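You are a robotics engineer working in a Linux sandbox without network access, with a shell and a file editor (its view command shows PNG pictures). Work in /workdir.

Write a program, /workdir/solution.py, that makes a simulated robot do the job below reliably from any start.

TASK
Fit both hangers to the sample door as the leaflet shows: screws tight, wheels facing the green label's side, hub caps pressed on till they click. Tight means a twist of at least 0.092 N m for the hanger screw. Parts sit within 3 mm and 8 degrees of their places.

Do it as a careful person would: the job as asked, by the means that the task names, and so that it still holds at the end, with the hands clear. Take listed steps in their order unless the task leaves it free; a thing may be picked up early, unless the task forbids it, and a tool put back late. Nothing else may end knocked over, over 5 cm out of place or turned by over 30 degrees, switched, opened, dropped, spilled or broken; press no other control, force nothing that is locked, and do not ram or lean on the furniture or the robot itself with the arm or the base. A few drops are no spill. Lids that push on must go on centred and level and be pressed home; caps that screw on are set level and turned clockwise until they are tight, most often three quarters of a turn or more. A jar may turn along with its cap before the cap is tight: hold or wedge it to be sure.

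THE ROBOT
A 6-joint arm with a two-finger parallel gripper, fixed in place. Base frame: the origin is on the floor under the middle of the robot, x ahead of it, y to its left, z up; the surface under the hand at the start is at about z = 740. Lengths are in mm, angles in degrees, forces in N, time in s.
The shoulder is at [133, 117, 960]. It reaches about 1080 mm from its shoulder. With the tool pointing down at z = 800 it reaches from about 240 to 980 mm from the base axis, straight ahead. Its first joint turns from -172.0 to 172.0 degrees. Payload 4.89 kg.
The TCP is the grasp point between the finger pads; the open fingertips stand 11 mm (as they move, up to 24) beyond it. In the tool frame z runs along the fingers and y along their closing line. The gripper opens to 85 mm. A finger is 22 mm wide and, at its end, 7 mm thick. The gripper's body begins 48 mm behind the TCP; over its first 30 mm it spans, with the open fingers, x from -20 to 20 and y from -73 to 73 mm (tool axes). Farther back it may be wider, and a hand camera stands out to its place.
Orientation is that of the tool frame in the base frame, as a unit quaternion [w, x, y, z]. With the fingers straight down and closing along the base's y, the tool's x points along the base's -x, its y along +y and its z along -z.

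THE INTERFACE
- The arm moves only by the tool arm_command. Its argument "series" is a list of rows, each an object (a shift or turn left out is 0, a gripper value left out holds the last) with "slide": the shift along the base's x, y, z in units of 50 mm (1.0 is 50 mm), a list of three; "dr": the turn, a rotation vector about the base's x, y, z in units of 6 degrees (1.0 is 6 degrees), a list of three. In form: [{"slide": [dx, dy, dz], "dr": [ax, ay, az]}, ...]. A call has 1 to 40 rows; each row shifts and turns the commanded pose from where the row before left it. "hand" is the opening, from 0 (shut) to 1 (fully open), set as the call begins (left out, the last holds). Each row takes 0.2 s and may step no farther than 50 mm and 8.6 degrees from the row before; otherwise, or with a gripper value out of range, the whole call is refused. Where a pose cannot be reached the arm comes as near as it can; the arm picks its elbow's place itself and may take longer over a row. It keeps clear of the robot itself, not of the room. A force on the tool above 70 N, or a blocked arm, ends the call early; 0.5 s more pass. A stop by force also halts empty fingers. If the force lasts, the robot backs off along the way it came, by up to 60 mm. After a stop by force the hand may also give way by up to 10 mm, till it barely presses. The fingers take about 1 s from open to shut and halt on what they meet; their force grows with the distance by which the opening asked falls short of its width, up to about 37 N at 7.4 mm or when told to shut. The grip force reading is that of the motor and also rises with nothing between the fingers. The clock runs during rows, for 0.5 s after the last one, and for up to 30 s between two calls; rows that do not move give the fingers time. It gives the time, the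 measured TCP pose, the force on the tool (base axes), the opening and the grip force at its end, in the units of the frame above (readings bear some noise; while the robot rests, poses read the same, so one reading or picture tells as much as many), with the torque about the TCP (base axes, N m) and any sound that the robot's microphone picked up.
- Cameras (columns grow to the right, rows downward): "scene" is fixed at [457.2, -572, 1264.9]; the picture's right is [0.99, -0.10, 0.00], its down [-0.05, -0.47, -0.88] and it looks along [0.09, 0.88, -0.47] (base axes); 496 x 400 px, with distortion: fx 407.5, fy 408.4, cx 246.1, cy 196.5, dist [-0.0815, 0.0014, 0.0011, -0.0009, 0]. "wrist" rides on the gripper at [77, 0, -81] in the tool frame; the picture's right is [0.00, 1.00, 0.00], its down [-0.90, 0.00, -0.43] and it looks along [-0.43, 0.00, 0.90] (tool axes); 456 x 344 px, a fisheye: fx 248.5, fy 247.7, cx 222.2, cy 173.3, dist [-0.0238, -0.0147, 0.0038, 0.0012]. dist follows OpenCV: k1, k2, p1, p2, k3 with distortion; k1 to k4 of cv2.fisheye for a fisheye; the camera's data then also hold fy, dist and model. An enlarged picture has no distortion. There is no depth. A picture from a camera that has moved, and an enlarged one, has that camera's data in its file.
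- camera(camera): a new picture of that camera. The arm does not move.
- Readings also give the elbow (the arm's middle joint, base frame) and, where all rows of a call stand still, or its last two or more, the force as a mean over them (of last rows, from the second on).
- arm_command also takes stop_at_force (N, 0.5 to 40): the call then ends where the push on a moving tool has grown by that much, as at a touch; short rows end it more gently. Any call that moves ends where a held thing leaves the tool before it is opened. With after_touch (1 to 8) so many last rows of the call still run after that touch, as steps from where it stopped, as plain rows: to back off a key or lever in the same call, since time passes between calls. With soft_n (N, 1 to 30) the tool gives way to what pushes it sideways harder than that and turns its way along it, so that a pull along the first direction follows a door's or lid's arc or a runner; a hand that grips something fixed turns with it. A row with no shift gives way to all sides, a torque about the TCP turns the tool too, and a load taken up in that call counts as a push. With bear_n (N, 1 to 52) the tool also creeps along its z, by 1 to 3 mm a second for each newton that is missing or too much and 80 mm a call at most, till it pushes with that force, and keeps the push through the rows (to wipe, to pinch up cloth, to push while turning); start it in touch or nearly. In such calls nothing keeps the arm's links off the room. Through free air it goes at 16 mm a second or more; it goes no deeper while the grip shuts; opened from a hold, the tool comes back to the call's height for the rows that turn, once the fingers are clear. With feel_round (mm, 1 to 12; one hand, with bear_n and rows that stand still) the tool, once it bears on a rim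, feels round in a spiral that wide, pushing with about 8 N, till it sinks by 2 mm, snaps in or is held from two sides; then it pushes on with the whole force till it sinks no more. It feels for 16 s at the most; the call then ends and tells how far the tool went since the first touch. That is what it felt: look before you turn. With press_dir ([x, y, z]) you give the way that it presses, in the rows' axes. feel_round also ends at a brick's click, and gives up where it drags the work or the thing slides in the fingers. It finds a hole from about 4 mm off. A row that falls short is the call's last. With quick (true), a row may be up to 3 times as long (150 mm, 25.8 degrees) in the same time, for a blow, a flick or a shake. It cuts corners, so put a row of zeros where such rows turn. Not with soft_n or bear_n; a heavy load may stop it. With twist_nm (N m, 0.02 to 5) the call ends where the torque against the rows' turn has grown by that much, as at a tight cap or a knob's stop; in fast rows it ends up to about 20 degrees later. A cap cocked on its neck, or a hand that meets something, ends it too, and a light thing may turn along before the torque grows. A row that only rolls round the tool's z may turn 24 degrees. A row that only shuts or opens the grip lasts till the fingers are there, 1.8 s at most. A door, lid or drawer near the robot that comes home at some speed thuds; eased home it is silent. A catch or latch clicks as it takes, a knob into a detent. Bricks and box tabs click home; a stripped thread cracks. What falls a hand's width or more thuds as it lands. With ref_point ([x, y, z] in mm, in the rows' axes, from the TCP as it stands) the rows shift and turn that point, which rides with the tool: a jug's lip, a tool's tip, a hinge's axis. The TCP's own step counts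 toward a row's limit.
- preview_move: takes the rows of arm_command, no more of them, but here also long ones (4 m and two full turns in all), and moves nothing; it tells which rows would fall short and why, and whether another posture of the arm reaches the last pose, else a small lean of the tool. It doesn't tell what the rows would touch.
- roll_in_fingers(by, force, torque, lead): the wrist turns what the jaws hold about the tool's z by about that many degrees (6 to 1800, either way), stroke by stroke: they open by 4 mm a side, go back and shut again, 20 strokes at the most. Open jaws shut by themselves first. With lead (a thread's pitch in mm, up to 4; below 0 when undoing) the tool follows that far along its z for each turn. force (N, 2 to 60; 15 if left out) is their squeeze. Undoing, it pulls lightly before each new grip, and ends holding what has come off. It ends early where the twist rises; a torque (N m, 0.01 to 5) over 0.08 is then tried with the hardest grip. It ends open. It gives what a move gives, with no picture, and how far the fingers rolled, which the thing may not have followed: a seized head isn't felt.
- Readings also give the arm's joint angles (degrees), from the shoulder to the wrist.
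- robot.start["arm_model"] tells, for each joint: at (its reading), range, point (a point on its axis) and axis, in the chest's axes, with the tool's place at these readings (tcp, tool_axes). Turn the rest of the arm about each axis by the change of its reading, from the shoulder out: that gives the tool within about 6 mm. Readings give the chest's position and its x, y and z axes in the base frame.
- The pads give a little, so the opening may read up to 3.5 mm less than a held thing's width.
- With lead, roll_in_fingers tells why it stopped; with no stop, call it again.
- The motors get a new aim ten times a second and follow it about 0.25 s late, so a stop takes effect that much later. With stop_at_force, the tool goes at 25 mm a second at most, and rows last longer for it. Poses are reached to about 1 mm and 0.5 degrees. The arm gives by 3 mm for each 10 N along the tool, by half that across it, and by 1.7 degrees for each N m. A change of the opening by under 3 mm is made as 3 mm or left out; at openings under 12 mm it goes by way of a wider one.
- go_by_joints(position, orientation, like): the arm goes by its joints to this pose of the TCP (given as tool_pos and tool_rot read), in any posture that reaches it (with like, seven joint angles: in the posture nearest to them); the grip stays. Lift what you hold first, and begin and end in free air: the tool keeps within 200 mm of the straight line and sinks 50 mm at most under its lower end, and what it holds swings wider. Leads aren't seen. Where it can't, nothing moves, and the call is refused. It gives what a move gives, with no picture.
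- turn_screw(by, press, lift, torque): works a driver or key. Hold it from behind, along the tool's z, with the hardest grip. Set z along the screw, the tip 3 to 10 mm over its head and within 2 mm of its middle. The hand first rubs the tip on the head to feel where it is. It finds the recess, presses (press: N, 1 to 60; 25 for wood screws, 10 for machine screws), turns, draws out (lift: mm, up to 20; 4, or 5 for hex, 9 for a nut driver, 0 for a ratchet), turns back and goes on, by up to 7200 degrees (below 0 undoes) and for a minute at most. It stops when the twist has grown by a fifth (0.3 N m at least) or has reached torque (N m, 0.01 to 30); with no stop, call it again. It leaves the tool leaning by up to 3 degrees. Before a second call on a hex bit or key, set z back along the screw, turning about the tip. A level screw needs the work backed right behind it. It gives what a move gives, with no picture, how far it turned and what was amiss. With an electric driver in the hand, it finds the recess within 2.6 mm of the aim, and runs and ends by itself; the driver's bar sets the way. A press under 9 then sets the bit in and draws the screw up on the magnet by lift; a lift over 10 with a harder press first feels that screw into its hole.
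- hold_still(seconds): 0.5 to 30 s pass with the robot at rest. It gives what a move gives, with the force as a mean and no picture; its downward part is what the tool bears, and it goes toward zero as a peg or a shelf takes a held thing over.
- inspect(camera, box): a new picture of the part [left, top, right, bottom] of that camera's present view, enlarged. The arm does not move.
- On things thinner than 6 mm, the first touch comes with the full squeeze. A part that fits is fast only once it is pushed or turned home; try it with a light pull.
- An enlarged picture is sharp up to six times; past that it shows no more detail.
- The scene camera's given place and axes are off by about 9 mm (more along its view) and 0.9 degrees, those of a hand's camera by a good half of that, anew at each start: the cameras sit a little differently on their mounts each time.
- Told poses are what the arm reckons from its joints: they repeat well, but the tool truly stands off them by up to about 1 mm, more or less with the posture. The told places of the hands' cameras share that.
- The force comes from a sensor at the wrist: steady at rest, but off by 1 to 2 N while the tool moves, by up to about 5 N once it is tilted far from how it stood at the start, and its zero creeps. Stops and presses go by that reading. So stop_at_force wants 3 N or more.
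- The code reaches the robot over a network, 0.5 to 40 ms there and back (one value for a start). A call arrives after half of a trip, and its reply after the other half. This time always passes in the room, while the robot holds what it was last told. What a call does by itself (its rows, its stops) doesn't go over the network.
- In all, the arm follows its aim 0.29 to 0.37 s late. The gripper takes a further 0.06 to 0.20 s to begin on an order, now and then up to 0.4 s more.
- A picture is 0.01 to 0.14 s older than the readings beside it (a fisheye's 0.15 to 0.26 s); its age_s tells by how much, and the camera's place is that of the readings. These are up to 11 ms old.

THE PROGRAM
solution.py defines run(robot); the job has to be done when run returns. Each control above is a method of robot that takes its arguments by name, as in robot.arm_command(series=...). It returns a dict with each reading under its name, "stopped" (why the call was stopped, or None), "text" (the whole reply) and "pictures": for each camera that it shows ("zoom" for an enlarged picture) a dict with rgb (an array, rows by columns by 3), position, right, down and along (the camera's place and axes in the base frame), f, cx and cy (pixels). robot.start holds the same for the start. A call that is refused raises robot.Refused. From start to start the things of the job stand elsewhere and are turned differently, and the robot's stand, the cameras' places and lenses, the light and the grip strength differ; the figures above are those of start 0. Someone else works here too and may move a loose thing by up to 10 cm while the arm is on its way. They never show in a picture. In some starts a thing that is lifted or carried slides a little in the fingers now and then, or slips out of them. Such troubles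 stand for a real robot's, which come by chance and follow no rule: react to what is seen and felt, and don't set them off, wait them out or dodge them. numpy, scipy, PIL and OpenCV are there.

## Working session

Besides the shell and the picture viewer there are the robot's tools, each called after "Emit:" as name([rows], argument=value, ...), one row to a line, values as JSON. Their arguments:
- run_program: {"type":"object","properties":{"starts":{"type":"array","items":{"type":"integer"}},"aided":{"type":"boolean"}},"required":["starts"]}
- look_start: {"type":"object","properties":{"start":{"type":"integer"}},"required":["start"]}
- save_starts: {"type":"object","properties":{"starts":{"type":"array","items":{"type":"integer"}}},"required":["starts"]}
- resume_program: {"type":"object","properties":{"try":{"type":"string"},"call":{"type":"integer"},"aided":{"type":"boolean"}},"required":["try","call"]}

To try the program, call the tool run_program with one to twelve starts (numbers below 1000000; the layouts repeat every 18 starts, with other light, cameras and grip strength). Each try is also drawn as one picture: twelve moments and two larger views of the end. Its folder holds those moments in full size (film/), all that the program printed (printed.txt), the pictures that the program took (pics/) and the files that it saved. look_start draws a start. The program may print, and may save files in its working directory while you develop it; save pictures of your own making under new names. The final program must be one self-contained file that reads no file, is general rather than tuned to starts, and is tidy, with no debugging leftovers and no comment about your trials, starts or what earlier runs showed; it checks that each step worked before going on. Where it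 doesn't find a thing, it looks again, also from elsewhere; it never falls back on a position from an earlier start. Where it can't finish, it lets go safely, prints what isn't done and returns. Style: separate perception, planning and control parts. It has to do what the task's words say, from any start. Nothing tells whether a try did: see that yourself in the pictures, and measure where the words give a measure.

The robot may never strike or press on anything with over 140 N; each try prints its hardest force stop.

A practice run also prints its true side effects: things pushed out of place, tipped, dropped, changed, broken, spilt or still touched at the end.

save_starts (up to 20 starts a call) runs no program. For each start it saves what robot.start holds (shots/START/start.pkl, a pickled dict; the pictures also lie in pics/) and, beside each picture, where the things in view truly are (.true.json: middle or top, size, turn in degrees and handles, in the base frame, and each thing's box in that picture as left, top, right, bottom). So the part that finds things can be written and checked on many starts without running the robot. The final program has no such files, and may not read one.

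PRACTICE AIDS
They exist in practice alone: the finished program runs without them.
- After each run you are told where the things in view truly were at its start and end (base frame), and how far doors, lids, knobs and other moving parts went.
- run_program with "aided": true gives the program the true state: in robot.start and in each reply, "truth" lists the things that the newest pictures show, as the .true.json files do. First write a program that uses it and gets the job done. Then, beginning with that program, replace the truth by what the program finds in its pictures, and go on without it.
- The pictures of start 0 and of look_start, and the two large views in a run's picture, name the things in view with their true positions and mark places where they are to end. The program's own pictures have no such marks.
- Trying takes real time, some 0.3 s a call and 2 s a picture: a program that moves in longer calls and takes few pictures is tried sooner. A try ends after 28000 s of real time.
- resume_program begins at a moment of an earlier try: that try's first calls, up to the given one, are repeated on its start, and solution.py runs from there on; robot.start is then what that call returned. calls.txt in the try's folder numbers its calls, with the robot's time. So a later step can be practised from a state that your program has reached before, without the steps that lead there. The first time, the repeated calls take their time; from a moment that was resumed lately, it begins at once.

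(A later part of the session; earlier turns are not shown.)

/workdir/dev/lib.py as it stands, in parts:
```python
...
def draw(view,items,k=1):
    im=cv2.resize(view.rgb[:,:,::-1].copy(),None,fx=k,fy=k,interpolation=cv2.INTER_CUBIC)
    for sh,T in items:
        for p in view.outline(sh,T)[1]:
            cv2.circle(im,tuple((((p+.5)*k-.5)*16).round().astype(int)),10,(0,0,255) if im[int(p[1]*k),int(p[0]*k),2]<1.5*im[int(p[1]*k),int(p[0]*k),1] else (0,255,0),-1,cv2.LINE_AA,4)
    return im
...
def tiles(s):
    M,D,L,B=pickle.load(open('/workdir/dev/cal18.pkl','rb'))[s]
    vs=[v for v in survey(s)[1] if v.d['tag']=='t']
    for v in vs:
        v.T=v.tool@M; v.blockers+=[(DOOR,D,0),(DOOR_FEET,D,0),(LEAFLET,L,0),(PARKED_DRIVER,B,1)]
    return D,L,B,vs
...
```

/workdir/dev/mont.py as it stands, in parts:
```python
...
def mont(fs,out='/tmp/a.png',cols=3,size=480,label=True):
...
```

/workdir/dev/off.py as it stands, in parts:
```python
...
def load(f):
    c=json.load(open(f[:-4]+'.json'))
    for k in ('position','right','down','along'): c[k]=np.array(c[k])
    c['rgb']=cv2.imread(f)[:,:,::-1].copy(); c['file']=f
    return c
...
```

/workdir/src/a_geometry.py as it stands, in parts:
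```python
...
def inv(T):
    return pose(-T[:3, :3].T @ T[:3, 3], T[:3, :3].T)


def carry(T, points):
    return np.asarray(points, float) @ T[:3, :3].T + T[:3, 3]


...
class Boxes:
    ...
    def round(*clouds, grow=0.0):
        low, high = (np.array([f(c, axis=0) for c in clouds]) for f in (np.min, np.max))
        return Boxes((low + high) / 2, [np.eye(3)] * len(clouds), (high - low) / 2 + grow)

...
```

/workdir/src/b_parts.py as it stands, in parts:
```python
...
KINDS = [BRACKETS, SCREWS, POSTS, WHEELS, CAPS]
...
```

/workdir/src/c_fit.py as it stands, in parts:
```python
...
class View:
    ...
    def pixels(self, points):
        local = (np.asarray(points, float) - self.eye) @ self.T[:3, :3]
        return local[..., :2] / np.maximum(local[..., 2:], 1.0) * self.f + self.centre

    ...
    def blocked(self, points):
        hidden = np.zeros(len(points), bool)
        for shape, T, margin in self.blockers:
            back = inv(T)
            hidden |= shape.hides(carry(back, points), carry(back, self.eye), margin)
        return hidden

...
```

```bash
cd /workdir && cat src/h_fitter.py src/i_job.py dev/dh.py dev/mk3.sh
```

```text
# =====================================================================================
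# Control: handling the parts
# =====================================================================================

NUDGES = ((0, 0), (0, 0), (1, 0), (-1, 0), (0, 1), (0, -1), (2, 0), (-2, 0))


class Fitter:
    """Picks parts up, lays them down and puts them into their sites."""

    def __init__(self, rig, scout):
        self.rig, self.arm, self.bench, self.scout = rig, rig.arm, rig.bench, scout
        self.grasper = Grasper(rig.planner)
        self.hold = None

    def fetch(self, site, near):
        """Take a part so that it can go into the site, laying it anew first where that is needed."""
        for _ in range(6):
            part = self.scout.find(site.kind, near)
            holds = self.grasper.direct_holds(part, site)
            staging = None if holds and holds[0].cost < 5 else self.grasper.staging(part, site)
            log('holds', part.kind.name, carry(inv(self.bench.door), part.middle).round(), len(holds), holds[:1] and describe(holds[0], part), 'staging', staging and (describe(staging[0], part), staging[1][:3, 3], staging[2]))  #DBG
            if staging:
                self.pick(part, staging[:1])
                near = self.set_down([staging[1:]])
            elif holds:
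                return self.pick(part, holds[:10])
            else:
                raise Setback(f"the hand cannot get at a {site.kind.name}")
        raise Setback(f"a {site.kind.name} cannot be laid right")

    def pick(self, part, holds):
        rig, arm, shape = self.rig, self.arm, part.shape
        hold = next((h for h in holds if rig.travel(shifted(part.T @ inv(h.G), [0, 0, HOVER]), h.opening)), None)
        if hold is None:
            raise Setback(f"there is no way to a {part.kind.name}")
        view = rig.look(part.middle, shape.radius + 12, but=[part])
        turn = 0 if part.kind.round and abs(part.T[2, 2]) > 0.99 else 4
        T = fit_pose([view], shape, slide_search(view, shape, part.T, X, Y, 3, 0.5)[0], (2, 2, 0, 0, 0, turn))
        log('last look', (T - part.T)[:3, 3], turn_vector(T @ inv(part.T))[2].round(1), np.array(edge_score([view], shape, T)), draw=(view, shape, T))  #DBG
        if edge_score([view], shape, T)[0] < 0.38:
            raise Setback(f"a {part.kind.name} has been moved")
        try:
            self.grip(part, T, hold)
        finally:
            arm.shift([0, 0, (T @ inv(hold.G))[2, 3] + HOVER - arm.p[2]], step=7)
        self.check_grip()

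    def grip(self, part, T, hold):
        """Go down round a part and shut the fingers on it. Low holds take their height from a touch of the table."""
        arm, W = self.arm, T @ inv(hold.G)
        above = shifted(W, [0, 0, 3])
        arm.go(shifted(W, [0, 0, 30]), step=10)
        if arm.go(above, step=4, stop_at_force=8):
            raise Setback(f"the hand met something at a {part.kind.name}")
        arm.settle(above, -Z)
        rise = hold.gap + (finger_reach(hold.grip.width) - finger_reach(hold.opening)) * -W[2, 2]
        if hold.gap < 3 and arm.touch(-Z, arm.p[2] - W[2, 3] + rise + 2.5):
            T = shifted(T, [0, 0, np.clip(arm.p[2] + rise - W[2, 3], -1.5, 1.5)])
            log('table', round(arm.p[2] + rise - W[2, 3], 2), 'rise', round(rise, 2))  #DBG
        arm.shift([0, 0, (T @ inv(hold.G))[2, 3] - arm.p[2]])
        arm.set_opening(0)
        off = carry(inv(arm.T) @ T, hold.grip.centre) - carry(hold.G, hold.grip.centre)
        log('gripped', arm.opening, off)  #DBG
        if not -2.5 < arm.opening - hold.grip.width < 1.5:
            arm.set_opening(hold.opening)
            raise Setback(f"the fingers missed a {part.kind.name}")
        self.bench.forget(part)
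        self.hold, self.rig.held = hold, Thing(part.shape, shifted(hold.G, off * [1, 0, 1]), part.kind)

    def check_grip(self):
        """See where the part sits between the pads; a part that has left them, or slid far, is a setback."""
        held, grip = self.rig.held, self.hold.grip
        self.arm.rest()
        if abs(self.arm.opening - grip.width) > 2.5:
            raise Setback(f"a {held.kind.name} slipped")
        view = self.rig.look(carry(self.arm.T, held.middle), held.shape.radius + 10, but=[held])
        G, score = find_in_hand(view, held.shape, held.T, grip.centre)
        log(draw=(view, held.shape, view.tool @ G))  #DBG
        if score > 0.38:
            held.T = G
        if score < 0.3 or norm(carry(G, grip.centre) - carry(self.hold.G, grip.centre)) > 4:
            raise Setback(f"a {held.kind.name} slid in the fingers")

    def release(self, retreat):
        self.arm.set_opening(self.hold.opening)
        self.rig.held = self.hold = None
        self.arm.shift(retreat, step=7)

    def set_down(self, places):
        """Lay the held part at the first of these places that there is a way to. Returns where it lies."""
        rig, arm, held = self.rig, self.arm, self.rig.held
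        for T, drop in places:
            W = shifted(T @ inv(self.hold.G), [0, 0, drop])
            if rig.travel(shifted(W, [0, 0, HOVER])):
                if not arm.go(shifted(W, [0, 0, 6]), step=4, stop_at_force=5):
                    arm.touch(-Z, 10)
                arm.shift([0, 0, 1])
                self.release([0, 0, HOVER])
                self.bench.loose.append(Thing(held.shape, T, held.kind))
                return T[:3, 3]
        raise Setback(f"there is no place for a {held.kind.name}")

    def empty_hand(self):
        """Lay down what is still in the fingers. Returns where to look for it."""
        held = self.rig.held
        self.arm.call("hold_still", seconds=1.5)
        if self.arm.opening < 2:
            self.rig.held = self.hold = None
            self.arm.set_opening(20)
            return self.arm.p
        spots = self.grasper.free_spots(self.arm.p)
        places = (place for rest in held.kind.rests for place in self.grasper.set_downs(held.kind, self.hold, rest, spots))
        return self.set_down(itertools.islice(places, 0, None, 3))

    def insert(self, site):
        """Put the held part into its site and let it go."""
        arm, way = self.arm, self.scout.direction(*site.way)
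        home = self.approach(site, way)
        try:
            self.seat(site, home, way)
            if site.kind is CAPS:
                self.press_home(way)
        except Setback:
            arm.shift(-way * (site.depth + STANDOFF - (home @ inv(self.rig.held.T) - arm.T)[:3, 3] @ way), step=4)
            raise
        self.release(-WITHDRAW * arm.T[:3, 2])

    def approach(self, site, way):
        """Bring the part before its site, sighting the site on the way. Returns the part's pose at home."""
        rig, host, shape = self.rig, self.bench.placed[site.host], site.kind.shape
        for home, _ in self.grasper.goals(site, self.hold._replace(G=rig.held.T))[:6]:
            outside, views = shifted(home @ inv(rig.held.T), -way * (site.depth + STANDOFF)), []
            for rise in (45, 0):
                if rig.travel(shifted(outside, [0, 0, rise])):
                    views.append(rig.look(carry(home, shape.middle), shape.radius + 20, but=[host]))
            if norm(self.arm.p - outside[:3, 3]) < 5:
                self.check_grip()
                T = fit_pose(views, host.shape, host.T, (0.8, 0.8, 0.8, 0, 0, 0), reaches=(2.5, 2.0, 1.2, 0.7, 0.4, 0.3))
                log('host', (T - host.T)[:3, 3], np.array(edge_score(views, host.shape, T)), 'q', self.arm.now['joint angles'], draw=(views[-1], host.shape, T))  #DBG
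                return shifted(home, (T - host.T)[:3, 3])
        raise Setback(f"there is no way to the {site.name}")

    def seat(self, site, home, way):
        """Feel the part into its site, aiming anew after each miss."""
        arm, held = self.arm, self.rig.held
        inward = home[:3, :3].T @ way
        lead = held.shape.middle + inward * ((held.shape.corners - held.shape.middle) @ inward).max()
        ray = unit(carry(home, lead) - (home @ inv(held.T) @ self.rig.eye.mount)[:3, 3])
        across = unit(np.cross(way, ray))
        axes = np.c_[np.cross(across, way), across, way]
        for nudge in NUDGES:
            W = shifted(home @ inv(held.T), axes[:, :2] @ nudge * site.play)
            ready = shifted(W, -way * (site.depth + 3))
            arm.go(ready, step=6)
            arm.settle(ready, way, carry(held.T, lead), min(0.35, 0.5 * site.play))
            for force in site.forces:
                arm.touch(way, (W[:3, 3] - arm.p) @ way + 2, force)
                short = (W[:3, 3] - arm.p) @ way
                log('touch', nudge, force, 'short', round(short, 2), (arm.T - W)[:3, 3], turn_vector(arm.T @ inv(W)), arm.force)  #DBG
                if short < min(site.depth / 2, 2.2):
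                    return
            if abs(ray @ way) > 0.5:
                self.sight_on_rim(site, home, axes)
            arm.shift(-way * (site.depth + 3 - short), step=4)
            if abs(ray @ way) <= 0.5:
                self.check_grip()
        raise Setback(f"the {site.name} does not go in")

    def sight_on_rim(self, site, home, axes):
        """Correct the held part's pose while it rests on the mouth of its site, which fixes its distance."""
        held, way = self.rig.held, axes[:, 2]
        view = self.rig.look(carry(self.arm.T, held.middle), held.shape.radius + 6, but=[held])
        T = view.tool @ held.T
        if site.kind is BRACKETS:
            T = shifted(T, way * ((home - T)[:3, 3] @ way - site.depth))
        T = slide_search(view, held.shape, T, axes[:, 0], axes[:, 1], 3, 0.25)[0]
        T = fit_pose([view], held.shape, T, (2, 2, 0, 0, 0, 0 if held.kind.round else 2), axes, (0.6, 0.4, 0.3))
        log('on rim', (T - home)[:3, 3], turn_vector(T @ inv(home)), np.array(edge_score([view], held.shape, T)), draw=(view, held.shape, T))  #DBG
        if edge_score([view], held.shape, T)[0] > 0.4:
            held.T = inv(view.tool) @ T

    def press_home(self, way):
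        """Press a cap till it clicks. The arm gives more along the tool than across it, so the push is aimed to make up for that."""
        arm = self.arm
        push = unit(way + (arm.T[:3, 2] @ way) * arm.T[:3, 2])
        idle, steps = arm.force, 0
        while not arm.heard("snap", "click") and steps < 16 and (idle - arm.force) @ way < 52:
            arm.shift(1.5 * push)
            steps += 1
        log('pressed', steps, arm.force - idle, arm.sounds)  #DBG
        clicked = arm.heard("snap", "click")
        arm.shift(-push * 0.25 * max((idle - arm.force) @ way, 0), step=2)
        if not clicked:
            raise Setback("a cap does not click")


# =====================================================================================
# Control: the electric driver
# =====================================================================================

class Driver:
    """Takes the driver from its block, drives screws with it and puts it back."""

    GRIP_HEIGHT, OPENING = DRIVER_LENGTH - 15, 70.0

    def __init__(self, rig, scout):
        self.rig, self.arm, self.bench, self.scout = rig, rig.arm, rig.bench, scout

    def take(self):
        """Grip it from above, with the camera on a side from which the way bar does not hide the tip."""
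        rig, arm = self.rig, self.arm
        self.scout.study_driver()
        driver = self.bench.placed["driver"]
        tools = [pose([0, 0, self.GRIP_HEIGHT], rot(Z, yaw) @ DOWN) for yaw in (90, 270, 0, 180)]
        slack = rig.planner.kinematics.slack(rig.planner.kinematics.joints(driver.T @ np.array(tools)))
        room = rig.planner.clearance(driver.T @ np.array(tools), hand_boxes(self.OPENING), [driver])
        order = [i for i in np.argsort(np.arange(4) // 2 * 100 - slack) if room[i] > 5]
        tool = next((tools[i] for i in order if rig.travel(shifted(driver.T @ tools[i], [0, 0, 65]), self.OPENING)), None)
        if tool is None:
            raise Setback("there is no way to the driver")
        view = rig.look(carry(driver.T, [0, 0, 190]), 55, but=[driver])
        T = fit_pose([view], DRIVER, driver.T, (2, 2, 0, 0, 0, 2), reaches=(4, 2, 1.2, 0.7, 0.4))
        log('driver top', (T - driver.T)[:3, 3], turn_vector(T @ inv(driver.T)), np.array(edge_score([view], DRIVER, T)), draw=(view, DRIVER, T))  #DBG
        if edge_score([view], DRIVER, T)[0] < 0.38:
            raise Setback("the driver has been moved")
        W = T @ tool
        arm.go(shifted(W, [0, 0, 45]))
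        if not arm.go(W, step=4, stop_at_force=8):
            arm.settle(W, -Z, tolerance=0.4)
            arm.set_opening(0)
        if abs(arm.opening - DRIVER_WIDTH) > 2.5:
            arm.set_opening(self.OPENING)
            arm.go(shifted(W, [0, 0, 65]), step=10)
            raise Setback("the fingers missed the driver")
        self.bench.forget(driver)
        rig.held = Thing(DRIVER, inv(tool), boxes=DRIVER_BOXES)
        arm.shift([0, 0, BLOCK_HEIGHT + 30], step=8)

    def check_grip(self):
        """See where the tip is. Returns how far the driver leans in the fingers."""
        rig, held = self.rig, self.rig.held
        self.arm.rest()
        if abs(self.arm.opening - DRIVER_WIDTH) > 2.5:
            raise Setback("the driver slipped")
        view = rig.look(carry(self.arm.T @ held.T, [0, 0, 60]), 36, but=[held])
        T = fit_pose([view], DRIVER, view.tool @ held.T, (1, 0.4, 2, 0.4, 1.5, 0.5), view.tool[:3, :3], (4, 2, 1.2, 0.7, 0.4))
        log('driver in hand', (inv(view.tool) @ T)[:3, 3], turn_vector(inv(view.tool) @ T @ inv(held.T)), np.array(edge_score([view], DRIVER, T)), draw=(view, DRIVER, T))  #DBG
        held.T = inv(view.tool) @ T
        return angle_between(held.T[:3, 2], -Z)

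    def upright_over(self, point, R):
        """The tool pose, turned as R, that has the tip at the point."""
        return pose(point - R @ self.rig.held.T[:3, 3], R)

    def drive(self, site):
        """Drive the screw that stands at a site. Returns whether it sank home and resists the twist that is asked."""
        rig, arm, screw = self.rig, self.arm, self.bench.placed[site.name]
        head = carry(screw.T, [0, 0, SCREW.corners[:, 2].max()])
        poses = np.array([self.upright_over(head + [0, 0, 35], rot(Z, yaw) @ DOWN) for yaw in range(0, 360, 20)])
        q = rig.planner.kinematics.joints(poses)
        room = np.minimum(rig.planner.clearance(pose([0, 0, -50]) @ poses, hand_boxes(DRIVER_WIDTH)), 30)
        order = np.argsort(np.abs(q[:, 5]) / 10 - room)
        R = next((poses[i, :3, :3] for i in order[:6] if room[i] > 8 and rig.travel(poses[i])), None)
        if R is None or self.check_grip() > 3:
            raise Setback(f"the driver cannot be set on the {site.name}")
        ready = self.upright_over(head + [0, 0, 6], R)
        if arm.go(ready, step=4, stop_at_force=5):
            arm.shift([0, 0, 30])
            return False
        arm.settle(ready, -Z, rig.held.T[:3, 3], 0.5)
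        arm.sounds.clear()
        arm.call("turn_screw", by=3600, press=12, lift=4, torque=0.3)
        sunk = ready[2, 3] - arm.p[2]
        log('driven', round(sunk, 1), arm.now['stopped'], arm.sounds, (arm.T - ready)[:3, 3], turn_vector(arm.T @ inv(ready)))  #DBG
        tight = sunk > 6 + SCREW_STANDING - SCREW_TIGHT and arm.heard("click") and self.twist() > 1.5 * TIGHT_TWIST
        arm.shift(-45 * arm.T[:3, 2], step=6)
        return tight

    def twist(self):
        """The torque with which the screw resists a slight turn of the driver."""
        arm, most, steps = self.arm, 0.0, 0
        while most < 2 * TIGHT_TWIST and steps < 4:
            arm.send(arm.rows(np.eye(4), turned(Z, -0.8)))
            most, steps = max(most, arm.now["torque"][2]), steps + 1
        arm.send(arm.rows(np.eye(4), turned(Z, 0.8 * steps)))
        log('twist', most, steps, arm.now['torque'])  #DBG
        return most

    def put_back(self):
        rig, arm, block = self.rig, self.arm, self.bench.placed["block"]
        R = block.T[:3, :3] @ rig.held.T[:3, :3].T
        R = swing(R[:, 2], -Z) @ R
        if not rig.travel(self.upright_over(carry(block.T, [0, 0, BLOCK_HEIGHT + 45]), R)):
            raise Setback("there is no way to the driver's block")
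        self.check_grip()
        view = rig.look(carry(block.T, [0, 0, BLOCK_HEIGHT]), 75, but=[block])
        T = fit_pose([view], TOOL_BLOCK, slide_search(view, TOOL_BLOCK, block.T, X, Y, 6, 1)[0], (2, 2, 0, 0, 0, 2))
        log('block', (T - block.T)[:3, 3], np.array(edge_score([view], TOOL_BLOCK, T)), draw=(view, TOOL_BLOCK, T))  #DBG
        R = swing(R @ rig.held.T[:3, 2], Z) @ R
        for nudge in NUDGES[1:]:
            ready = self.upright_over(carry(T, [*np.multiply(nudge, 2.0), BLOCK_HEIGHT + 6]), R)
            arm.go(ready, step=8)
            arm.settle(ready, -Z, rig.held.T[:3, 3], 0.4)
            for force in (5, 8):
                arm.touch(-Z, carry(arm.T, rig.held.T[:3, 3])[2] - self.bench.table, force, step=2.5)
                height = carry(arm.T, rig.held.T[:3, 3])[2] - self.bench.table
                log('driver down', nudge, force, round(height, 1), arm.force)  #DBG
                if height < 12:
                    arm.set_opening(self.OPENING)
                    self.scout.set_driver(T, T @ IN_BLOCK)
                    rig.held = None
                    arm.shift(-70 * arm.T[:3, 2], step=10)
                    return
            arm.go(ready, step=6)
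        raise Setback("the driver does not go into its block")


# =====================================================================================
# The job
# =====================================================================================

class Job:
    """Follows the leaflet: brackets, screws, posts, wheels, caps."""

    def __init__(self, robot):
        self.rig = Rig(robot)
        self.bench, self.scout = self.rig.bench, Scout(self.rig)
        self.fitter, self.driver = Fitter(self.rig, self.scout), Driver(self.rig, self.scout)
        self.sites, self.done = leaflet_sites(), set()

    def sites_of(self, kind):
        return [site for site in self.sites if site.kind is kind]

    def work(self):
        self.scout.survey()
        self.scout.scan(self.bench.door[:3, 3], lambda: all(len(self.bench.parts(kind)) >= len(self.sites_of(kind)) for kind in KINDS))
        for kind in KINDS:
            if kind is SCREWS:
                self.screw_down()
            else:
                for site in self.sites_of(kind):
                    self.install(site)
                    self.done.add(site.name)

    def install(self, site):
        """Fit a part at a site, and see that it sits there."""
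        near = carry(self.bench.door, site.place[:3, 3])
        for _ in range(10):
            try:
                log('==== install', site.name)  #DBG
                self.fitter.fetch(site, near)
                self.rig.arm.sounds.clear()
                self.fitter.insert(site)
                short = self.scout.shortfall(site, site.place, site.depth)
                if short is not None:
                    self.bench.placed[site.name] = Thing(site.kind.shape, self.bench.door @ site.place, site.kind)
                    return
            except Setback as why:
                log('SETBACK', why, self.rig.arm.now['stopped'], self.rig.arm.sounds)  #DBG
                if self.rig.held:
                    near = self.fitter.empty_hand()
        raise Setback(f"the {site.name} could not be fitted")

    def screw_down(self):
        """Stand the screws in their holes, then drive them."""
        for _ in range(4):
            sites = [site for site in self.sites_of(SCREWS) if site.name not in self.done]
            if not sites:
                return
            for site in sites:
                if site.name not in self.bench.placed:
                    self.install(site)
            log('==== drive')  #DBG
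            try:
                self.driver.take()
                for site in sites:
                    if self.driver.drive(site):
                        self.done.add(site.name)
                        self.bench.placed[site.name].T = shifted(self.bench.door @ site.place, [0, 0, SCREW_TIGHT - SCREW_STANDING])
            except Setback as why:
                log('SETBACK', why, self.rig.arm.now['stopped'], self.rig.arm.sounds)  #DBG
            if self.rig.held:
                self.driver.put_back()
        raise Setback("the screws could not be driven")

    def leave(self):
        self.rig.face(self.bench.door[:3, 3], 1, 450, self.scout.direction(0, 0.6, 1))


def run(robot):
    job = Job(robot)
    try:
        job.work()
    except (Setback, robot.Refused) as why:
        print(f"Stopped: {why}.")
    job.leave()
    missing = [site.name for site in job.sites if site.name not in job.done]
    print("Not done: " + ", ".join(missing) + "." if missing else "Both hangers are fitted.")


np.set_printoptions(precision=2,suppress=True,linewidth=200)
import pickle,time
NC=[0]; T0=time.time()
def log(*a,draw=None):
    if a: print(f'[{NC[0]}]',*a,flush=True)
    if draw:
        view,sh,T=draw; im=view.rgb[:,:,::-1].copy()
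        for p in view.outline(sh,T)[1]: cv2.circle(im,tuple((p*16).round().astype(int)),8,(0,255,0) if sh is CAP else (0,0,255),-1,cv2.LINE_AA,4)
        cv2.imwrite(f'o{view.n:04d}.jpg',im)
class Count:
    def __init__(s,r): s.r=r; s.start=r.start; s.Refused=r.Refused
    def __getattr__(s,k):
        def f(**kw):
            NC[0]+=1; out=getattr(s.r,k)(**kw)
            if k!='preview_move':
                st=out.get('stopped'); h=[l for l in out['text'].split('\n') if l.startswith('heard')]
                if h or (st and 'stop_at_force' not in kw and k!='turn_screw'): log('   !',k,st,h)
            return out
        return f
_lb=Eye.look_box
def _look_box(self,*a,**k):
    v=_lb(self,*a,**k); v.n=NC[0]
    pickle.dump(dict(jpg=cv2.imencode('.png',v.rgb)[1],tool=v.tool,T=v.T,f=v.f,c=v.centre,op=self.arm.opening),open(f'v{NC[0]:04d}.pkl','wb')); return v
Eye.look_box=_look_box
_run=run
def run(robot):
    _run(Count(robot)); log('real',round(time.time()-T0),'cpu',round(time.process_time()))
def describe(h,part):
    W=part.T@inv(h.G); return dict(lean=round(angle_between(W[:3,2],-Z)),az=round(heading(-W[:3,2])),camup=bool(W[2,0]>-.01),w=h.grip.width,op=h.opening,cost=round(float(h.cost),1))
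#!/bin/bash
cd /workdir; cat src/*.py dev/dh.py ${1:+dev/$1} > solution.py; python -m pyflakes solution.py 2>/dev/null | head; python -c "import runpy; runpy.run_path('solution.py')"
```

```bash
cd /workdir && cat dev/l8.py dev/lib.py dev/vm.py dev/mont.py
```

```text
from lib import *
import time
out={}
for s in map(int,sys.argv[1:]):
    D,L,B,vs=tiles(s); t=time.time(); loose=[]
    for i,v in enumerate(vs):
        bare,th=split_table(v,D,TABLE)
        for b in pieces(th):
            if grown(b,4)[[0,-1]].any() or grown(b,4)[:,[0,-1]].any(): continue
            P,h=footprint(v,b,TABLE)
            if any(norm(x.middle[:2]-P[:2,3])<12 for x in loose if x.kind): continue
            x=identify(v,b,bare,TABLE) if h.max()<75 else None
            if x: loose=[o for o in loose if o.kind or norm(o.middle[:2]-x.middle[:2])>30]+[x]
            elif not any(norm(x.middle[:2]-P[:2,3])<30 for x in loose): loose.append(Thing(Shape([box(*np.maximum(h - 1, 1), (0, min(30, 2.2 * h.min())))], step=100),P))
    print(s,[sum(x.kind is k for x in loose) for k in KINDS],[(*carry(inv(D),x.middle)[:2].astype(int).tolist(),*np.ptp(x.shape.corners,axis=0)[:2].astype(int).tolist()) for x in loose if not x.kind],round(time.time()-t),flush=True)
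    pickle.dump([(x.kind and x.kind.name,x.T,x.shape.corners) for x in loose],open(f'/workdir/dev/loose{s}.pkl','wb'))
import glob,os,sys,json,pickle
for _f in sorted(glob.glob('/workdir/src/*.py')): exec(compile(open(_f).read(),_f,'exec'))
from mont import mont
np.set_printoptions(precision=2,suppress=True,linewidth=170)
def loadpic(f):
    c=json.load(open(f[:-4]+'.json'))
    for k in ('position','right','down','along'): c[k]=np.array(c[k])
    c['rgb']=cv2.imread(f)[:,:,::-1].copy(); c['file']=f
    return c
def draw(view,items,k=1):
    im=cv2.resize(view.rgb[:,:,::-1].copy(),None,fx=k,fy=k,interpolation=cv2.INTER_CUBIC)
    for sh,T in items:
        for p in view.outline(sh,T)[1]:
            cv2.circle(im,tuple((((p+.5)*k-.5)*16).round().astype(int)),10,(0,0,255) if im[int(p[1]*k),int(p[0]*k),2]<1.5*im[int(p[1]*k),int(p[0]*k),1] else (0,255,0),-1,cv2.LINE_AA,4)
    return im
def loadview(f):
    d=pickle.load(open(f,'rb'))
    if 'jpg' in d: d['rgb']=cv2.imdecode(d['jpg'],1)
    v=View(dict(rgb=d['rgb'],f=d['f'],cx=d['c'][0],cy=d['c'][1]),d['tool'],inv(d['tool'])@d['T'])
    v.blockers=hand_blockers(d['op'],v.tool); v.d=d
    return v
def survey(s):
    d=glob.glob(f'/workdir/runs/03[789]_start{s}'); d=[x for x in sorted(d) if os.path.exists(x+'/door.npy')][-1]
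    return np.load(d+'/door.npy'),[loadview(f) for f in sorted(glob.glob(d+'/v*.pkl'))]
def tiles(s):
    M,D,L,B=pickle.load(open('/workdir/dev/cal18.pkl','rb'))[s]
    vs=[v for v in survey(s)[1] if v.d['tag']=='t']
    for v in vs:
        v.T=v.tool@M; v.blockers+=[(DOOR,D,0),(DOOR_FEET,D,0),(LEAFLET,L,0),(PARKED_DRIVER,B,1)]
    return D,L,B,vs
def log(*a,draw=None):
    if a and os.environ.get('V'): print(*a)
def describe(h,part):
    W=part.T@inv(h.G); return dict(lean=round(angle_between(W[:3,2],-Z)),az=round(heading(-W[:3,2])),camup=bool(W[2,0]>-.01),w=h.grip.width,op=h.opening,cost=round(float(h.cost),1))
"vm.py COLS SIZE pkl... -> /tmp/a.png"
from lib import *
ims=[]
for f in sys.argv[3:]:
    v=loadview(f); im=v.rgb[:,:,::-1].copy(); cv2.putText(im,os.path.basename(f)[1:-4]+' '+str(v.d.get('tag','')),(3,16),0,.55,(0,255,255),1); ims.append(im)
mont(ims,cols=int(sys.argv[1]),size=int(sys.argv[2]))
import cv2,numpy as np,sys,glob,os
def mont(fs,out='/tmp/a.png',cols=3,size=480,label=True):
    ims=[]
    for f in fs:
        i=cv2.imread(f) if isinstance(f,str) else f
        s=size/max(i.shape[:2]); i=cv2.resize(i,None,fx=s,fy=s,interpolation=cv2.INTER_AREA if s<1 else cv2.INTER_CUBIC)
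        c=np.zeros((size,size,3),np.uint8); c[:i.shape[0],:i.shape[1]]=i[:size,:size]
        if isinstance(f,str) and label: cv2.putText(c,os.path.basename(f)[:-4],(3,14),0,0.5,(0,255,255),1)
        ims.append(c)
    while len(ims)%cols: ims.append(np.zeros_like(ims[0]))
    cv2.imwrite(out,np.vstack([np.hstack(ims[i:i+cols]) for i in range(0,len(ims),cols)]))
if __name__=='__main__':
    mont(sys.argv[3:],cols=int(sys.argv[1]),size=int(sys.argv[2]))
```

```bash
cd /workdir/dev && cat > l9.py <<'E'
from lib import *
ims=[]
for s in map(int,sys.argv[1:]):
    D,L,B,vs=tiles(s)
    loose=pickle.load(open(f'loose{s}.pkl','rb'))
    need=dict(bracket=2,screw=4,post=2,wheel=2,cap=2)
    for k in KINDS:
        xs=[x for x in loose if x[0]==k.name]
        if len(xs)>need[k.name]:
            print(s,k.name,[(carry(inv(D),x[1][:3,3])[:2].round().tolist(), int(np.argmax([r[2,:3]@x[1][2,:3] for r in k.rests]))) for x in xs])
E
python l9.py $(seq 0 17)
```

```text
0 post [([50.0, 92.0], 0), ([255.0, -94.0], 0), ([-472.0, -126.0], 0)]
1 bracket [([68.0, 144.0], 0), ([427.0, 257.0], 3), ([329.0, 62.0], 0)]
1 screw [([-233.0, 156.0], 0), ([-70.0, 211.0], 0), ([-187.0, 94.0], 0), ([55.0, -30.0], 0), ([-284.0, -116.0], 0)]
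2 post [([-45.0, 88.0], 0), ([221.0, -74.0], 0), ([-468.0, -127.0], 0)]
3 post [([140.0, 170.0], 0), ([295.0, 70.0], 0), ([-468.0, -128.0], 0)]
4 post [([293.0, -64.0], 0), ([197.0, -63.0], 0), ([-468.0, -85.0], 0)]
5 post [([-53.0, 115.0], 0), ([185.0, 175.0], 0), ([-469.0, -122.0], 0)]
6 post [([149.0, 167.0], 0), ([18.0, -67.0], 0), ([-469.0, -125.0], 0)]
6 wheel [([-249.0, 157.0], 0), ([250.0, 24.0], 0), ([251.0, 19.0], 0)]
7 post [([215.0, 195.0], 0), ([177.0, 65.0], 0), ([-475.0, -124.0], 0)]
8 post [([246.0, 112.0], 0), ([197.0, 68.0], 0), ([-469.0, -123.0], 0)]
9 screw [([-298.0, 138.0], 0), ([64.0, 89.0], 0), ([-179.0, 211.0], 0), ([-192.0, 112.0], 0), ([-95.0, 116.0], 0)]
9 post [([-103.0, 118.0], 0), ([321.0, 156.0], 0), ([-468.0, -123.0], 0)]
10 post [([188.0, 141.0], 0), ([231.0, -23.0], 0), ([-471.0, -90.0], 3)]
11 post [([-64.0, 100.0], 0), ([273.0, 82.0], 0), ([-471.0, -126.0], 0)]
12 post [([234.0, 35.0], 0), ([11.0, 76.0], 0), ([-470.0, -124.0], 0)]
13 post [([-7.0, 47.0], 0), ([58.0, 212.0], 0), ([-469.0, -123.0], 0)]
14 post [([171.0, 195.0], 0), ([306.0, 169.0], 0), ([-469.0, -124.0], 0)]
15 post [([48.0, 158.0], 0), ([287.0, -38.0], 0), ([-469.0, -124.0], 0)]
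16 post [([229.0, 190.0], 0), ([192.0, 141.0], 0), ([-470.0, -125.0], 0)]
17 screw [([-158.0, 211.0], 0), ([-176.0, 72.0], 0), ([-246.0, -24.0], 0), ([-397.0, -94.0], 0), ([-320.0, 50.0], 0)]
17 post [([56.0, 105.0], 0), ([36.0, -105.0], 0), ([-475.0, -123.0], 0)]
```

```bash
cd /workdir/dev && cat > l10.py <<'E'
from lib import *
ims=[]
K={k.name:k for k in KINDS}
for s,x,y in [(0,-472,-126),(4,-468,-85),(1,427,257),(1,55,-30),(1,-284,-116),(6,250,22),(9,64,89),(17,-397,-94),(17,-246,-24)]:
    D,L,B,vs=tiles(s)
    loose=pickle.load(open(f'loose{s}.pkl','rb'))
    p=carry(D,[x,y,-98])
    v=max(vs,key=lambda v:-np.abs(v.pixels(p)-v.size/2).max()+ (0 if not v.blocked(p[None])[0] else -500))
    im=draw(v,[(K[o[0]].shape,o[1]) for o in loose if o[0]],2)
    c=(v.pixels(p)*2).astype(int); im=np.pad(im,((150,150),(150,150),(0,0)))[c[1]:c[1]+300,c[0]:c[0]+300].copy()
    cv2.putText(im,f'{s} {x} {y}',(3,14),0,.5,(0,255,255)); ims.append(im)
mont(ims,cols=3,size=330)
E
python l10.py; cat ../shots/1/pics/*scene*.true.json | python -c "
import json,sys
d=json.load(sys.stdin)
for t in (d if isinstance(d,list) else d['things']): print({k:v for k,v in t.items() if k!='box'})" | cut -c1-170 | head -30
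```

```text
{'name': 'hanger bracket', 'centre': [673.0, 639.0, 753.0], 'size': [76.0, 26.0, 27.0], 'yaw': 60.0, 'tilt': 0, 'foot_top_z': [740.0, 767.0]}
{'name': 'axle post', 'centre': [779.0, 337.0, 755.0], 'size': [19.0, 54.0, 30.0], 'yaw': -132.0, 'tilt': 0, 'foot_top_z': [740.0, 770.0]}
{'name': 'nylon wheel', 'centre': [601.0, 457.0, 745.0], 'size': [34.0, 34.0, 10.0], 'yaw': -41.0, 'tilt': 0, 'foot_top_z': [740.0, 750.0]}
{'name': 'hanger bracket', 'centre': [590.0, 377.0, 753.0], 'size': [76.0, 26.0, 27.0], 'yaw': -145.0, 'tilt': 0, 'foot_top_z': [740.0, 767.0]}
{'name': 'axle post', 'centre': [502.0, 483.0, 755.0], 'size': [19.0, 54.0, 30.0], 'yaw': 8.0, 'tilt': 0, 'foot_top_z': [740.0, 770.0]}
{'name': 'nylon wheel', 'centre': [646.0, 232.0, 745.0], 'size': [34.0, 34.0, 10.0], 'yaw': -78.0, 'tilt': 0, 'foot_top_z': [740.0, 750.0]}
{'name': 'hanger screw', 'centre': [527.0, 242.0, 743.0], 'size': [9.0, 9.0, 20.0], 'yaw': 82.0, 'tilt': 81, 'foot_top_z': [736.0, 750.0]}
{'name': 'hanger screw', 'centre': [845.0, 23.0, 743.0], 'size': [9.0, 9.0, 20.0], 'yaw': 108.0, 'tilt': 81, 'foot_top_z': [736.0, 750.0]}
{'name': 'hub cap', 'centre': [693.0, 329.0, 745.0], 'size': [16.0, 16.0, 11.0], 'yaw': 100.0, 'tilt': 0, 'foot_top_z': [740.0, 751.0]}
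{'name': 'hanger screw', 'centre': [636.0, 123.0, 744.0], 'size': [9.0, 9.0, 20.0], 'yaw': -175.0, 'tilt': 81, 'foot_top_z': [737.0, 750.0]}
{'name': 'hanger screw', 'centre': [577.0, 82.0, 743.0], 'size': [9.0, 9.0, 20.0], 'yaw': -178.0, 'tilt': 81, 'foot_top_z': [736.0, 750.0]}
{'name': 'hub cap', 'centre': [672.0, 281.0, 745.0], 'size': [16.0, 16.0, 11.0], 'yaw': -19.0, 'tilt': 0, 'foot_top_z': [740.0, 751.0]}
{'name': 'screw block', 'centre': [670.0, 40.0, 750.0], 'size': [100.0, 40.0, 20.0], 'yaw': -90.0, 'tilt': 0, 'foot_top_z': [740.0, 760.0]}
{'name': 'electric cross screwdriver', 'centre': [844.0, 138.0, 899.0], 'size': [42.0, 42.0, 134.0], 'yaw': -86.0, 'tilt': 0, 'foot_top_z': [832.0, 966.0]}
{'name': 'way bar (green end pushed in: it drives in; red: o', 'centre': [839.0, 137.0, 848.0], 'moves': 'slides', 'axis': [-1.0, -0.07, -0.01], 'now': 5.0, 'shut_open': 
{'name': 'electric cross screwdriver shaft', 'centre': [844.0, 138.0, 795.0], 'moves': 'turns', 'axis': [-0.01, 0.0, 1.0], 'pivot': [845.0, 138.0, 746.0], 'now': -0.0, 's
```

View /tmp/a.png

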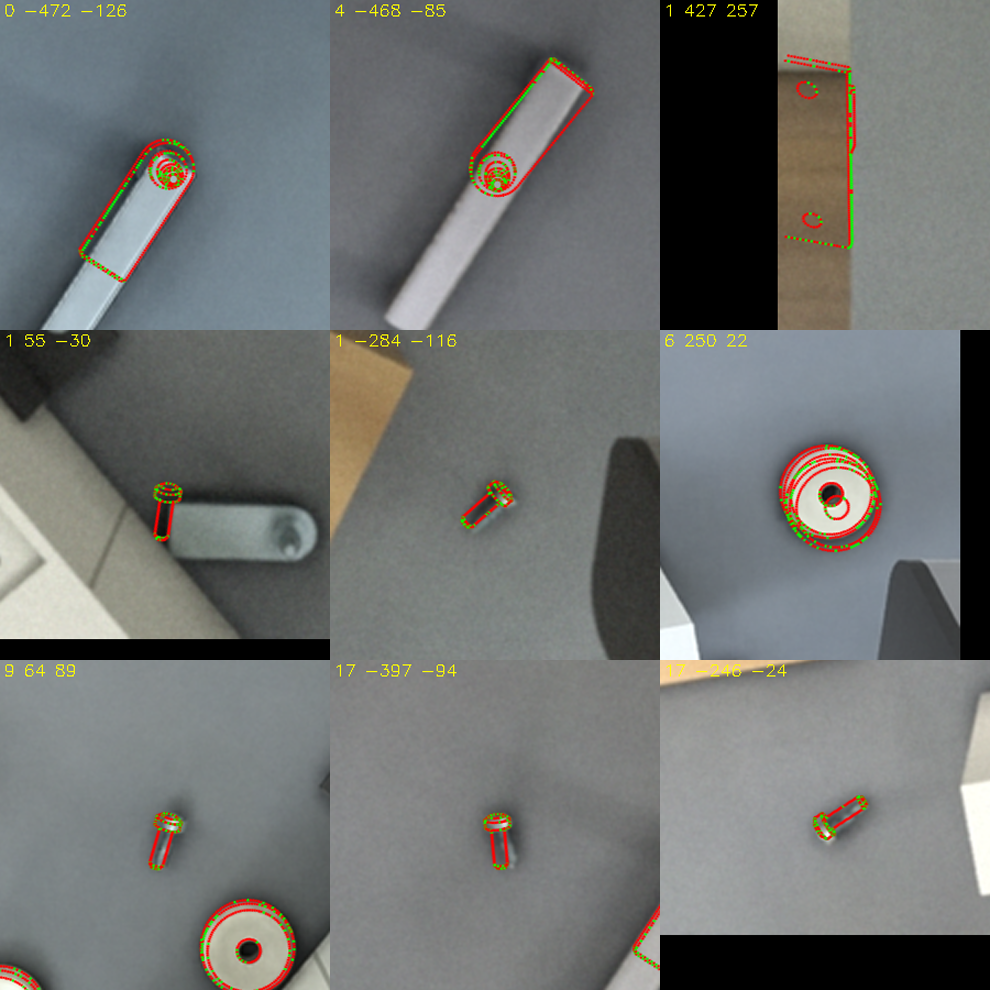

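```bash
cd /workdir/dev && sed -i 's/^for s,x,y in .*/for s,x,y in eval(sys.argv[1]):/' l10.py && python l10.py "[(9,-298,138),(9,-179,211),(9,-192,112),(9,-95,116),(17,-158,211),(17,-176,72),(17,-320,50)]"; for s in 9 17; do cat ../shots/$s/pics/*scene*.true.json | python -c "
import json,sys
d=json.load(sys.stdin)
print([(t['name'][:14],t['centre'][:2]) for t in (d if isinstance(d,list) else d['things']) if 'centre' in t])"; done
```

```text
[('hanger bracket', [676.0, 556.0]), ('axle post', [587.0, 666.0]), ('nylon wheel', [698.0, 408.0]), ('hanger bracket', [538.0, 383.0]), ('axle post', [603.0, 245.0]), ('nylon wheel', [642.0, 333.0]), ('hanger screw', [625.0, 163.0]), ('hub cap', [784.0, 150.0]), ('hanger screw', [523.0, 187.0]), ('hanger screw', [595.0, 68.0]), ('hub cap', [554.0, 119.0])]
[('hanger bracket', [721.0, 628.0]), ('axle post', [486.0, 400.0]), ('nylon wheel', [616.0, 587.0]), ('hanger bracket', [418.0, 510.0]), ('axle post', [689.0, 413.0]), ('nylon wheel', [474.0, 273.0]), ('hanger screw', [370.0, 197.0]), ('hub cap', [379.0, 351.0]), ('hub cap', [424.0, 269.0]), ('electric cross', [751.0, 104.0]), ('way bar (green', [747.0, 101.0]), ('rubber door st', [535.0, -110.0]), ('pull handle', [660.0, -110.0]), ('screw block', [520.0, 90.0]), ('tool block', [752.0, 104.0]), ('fittings box l', [527.0, -223.0])]
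```

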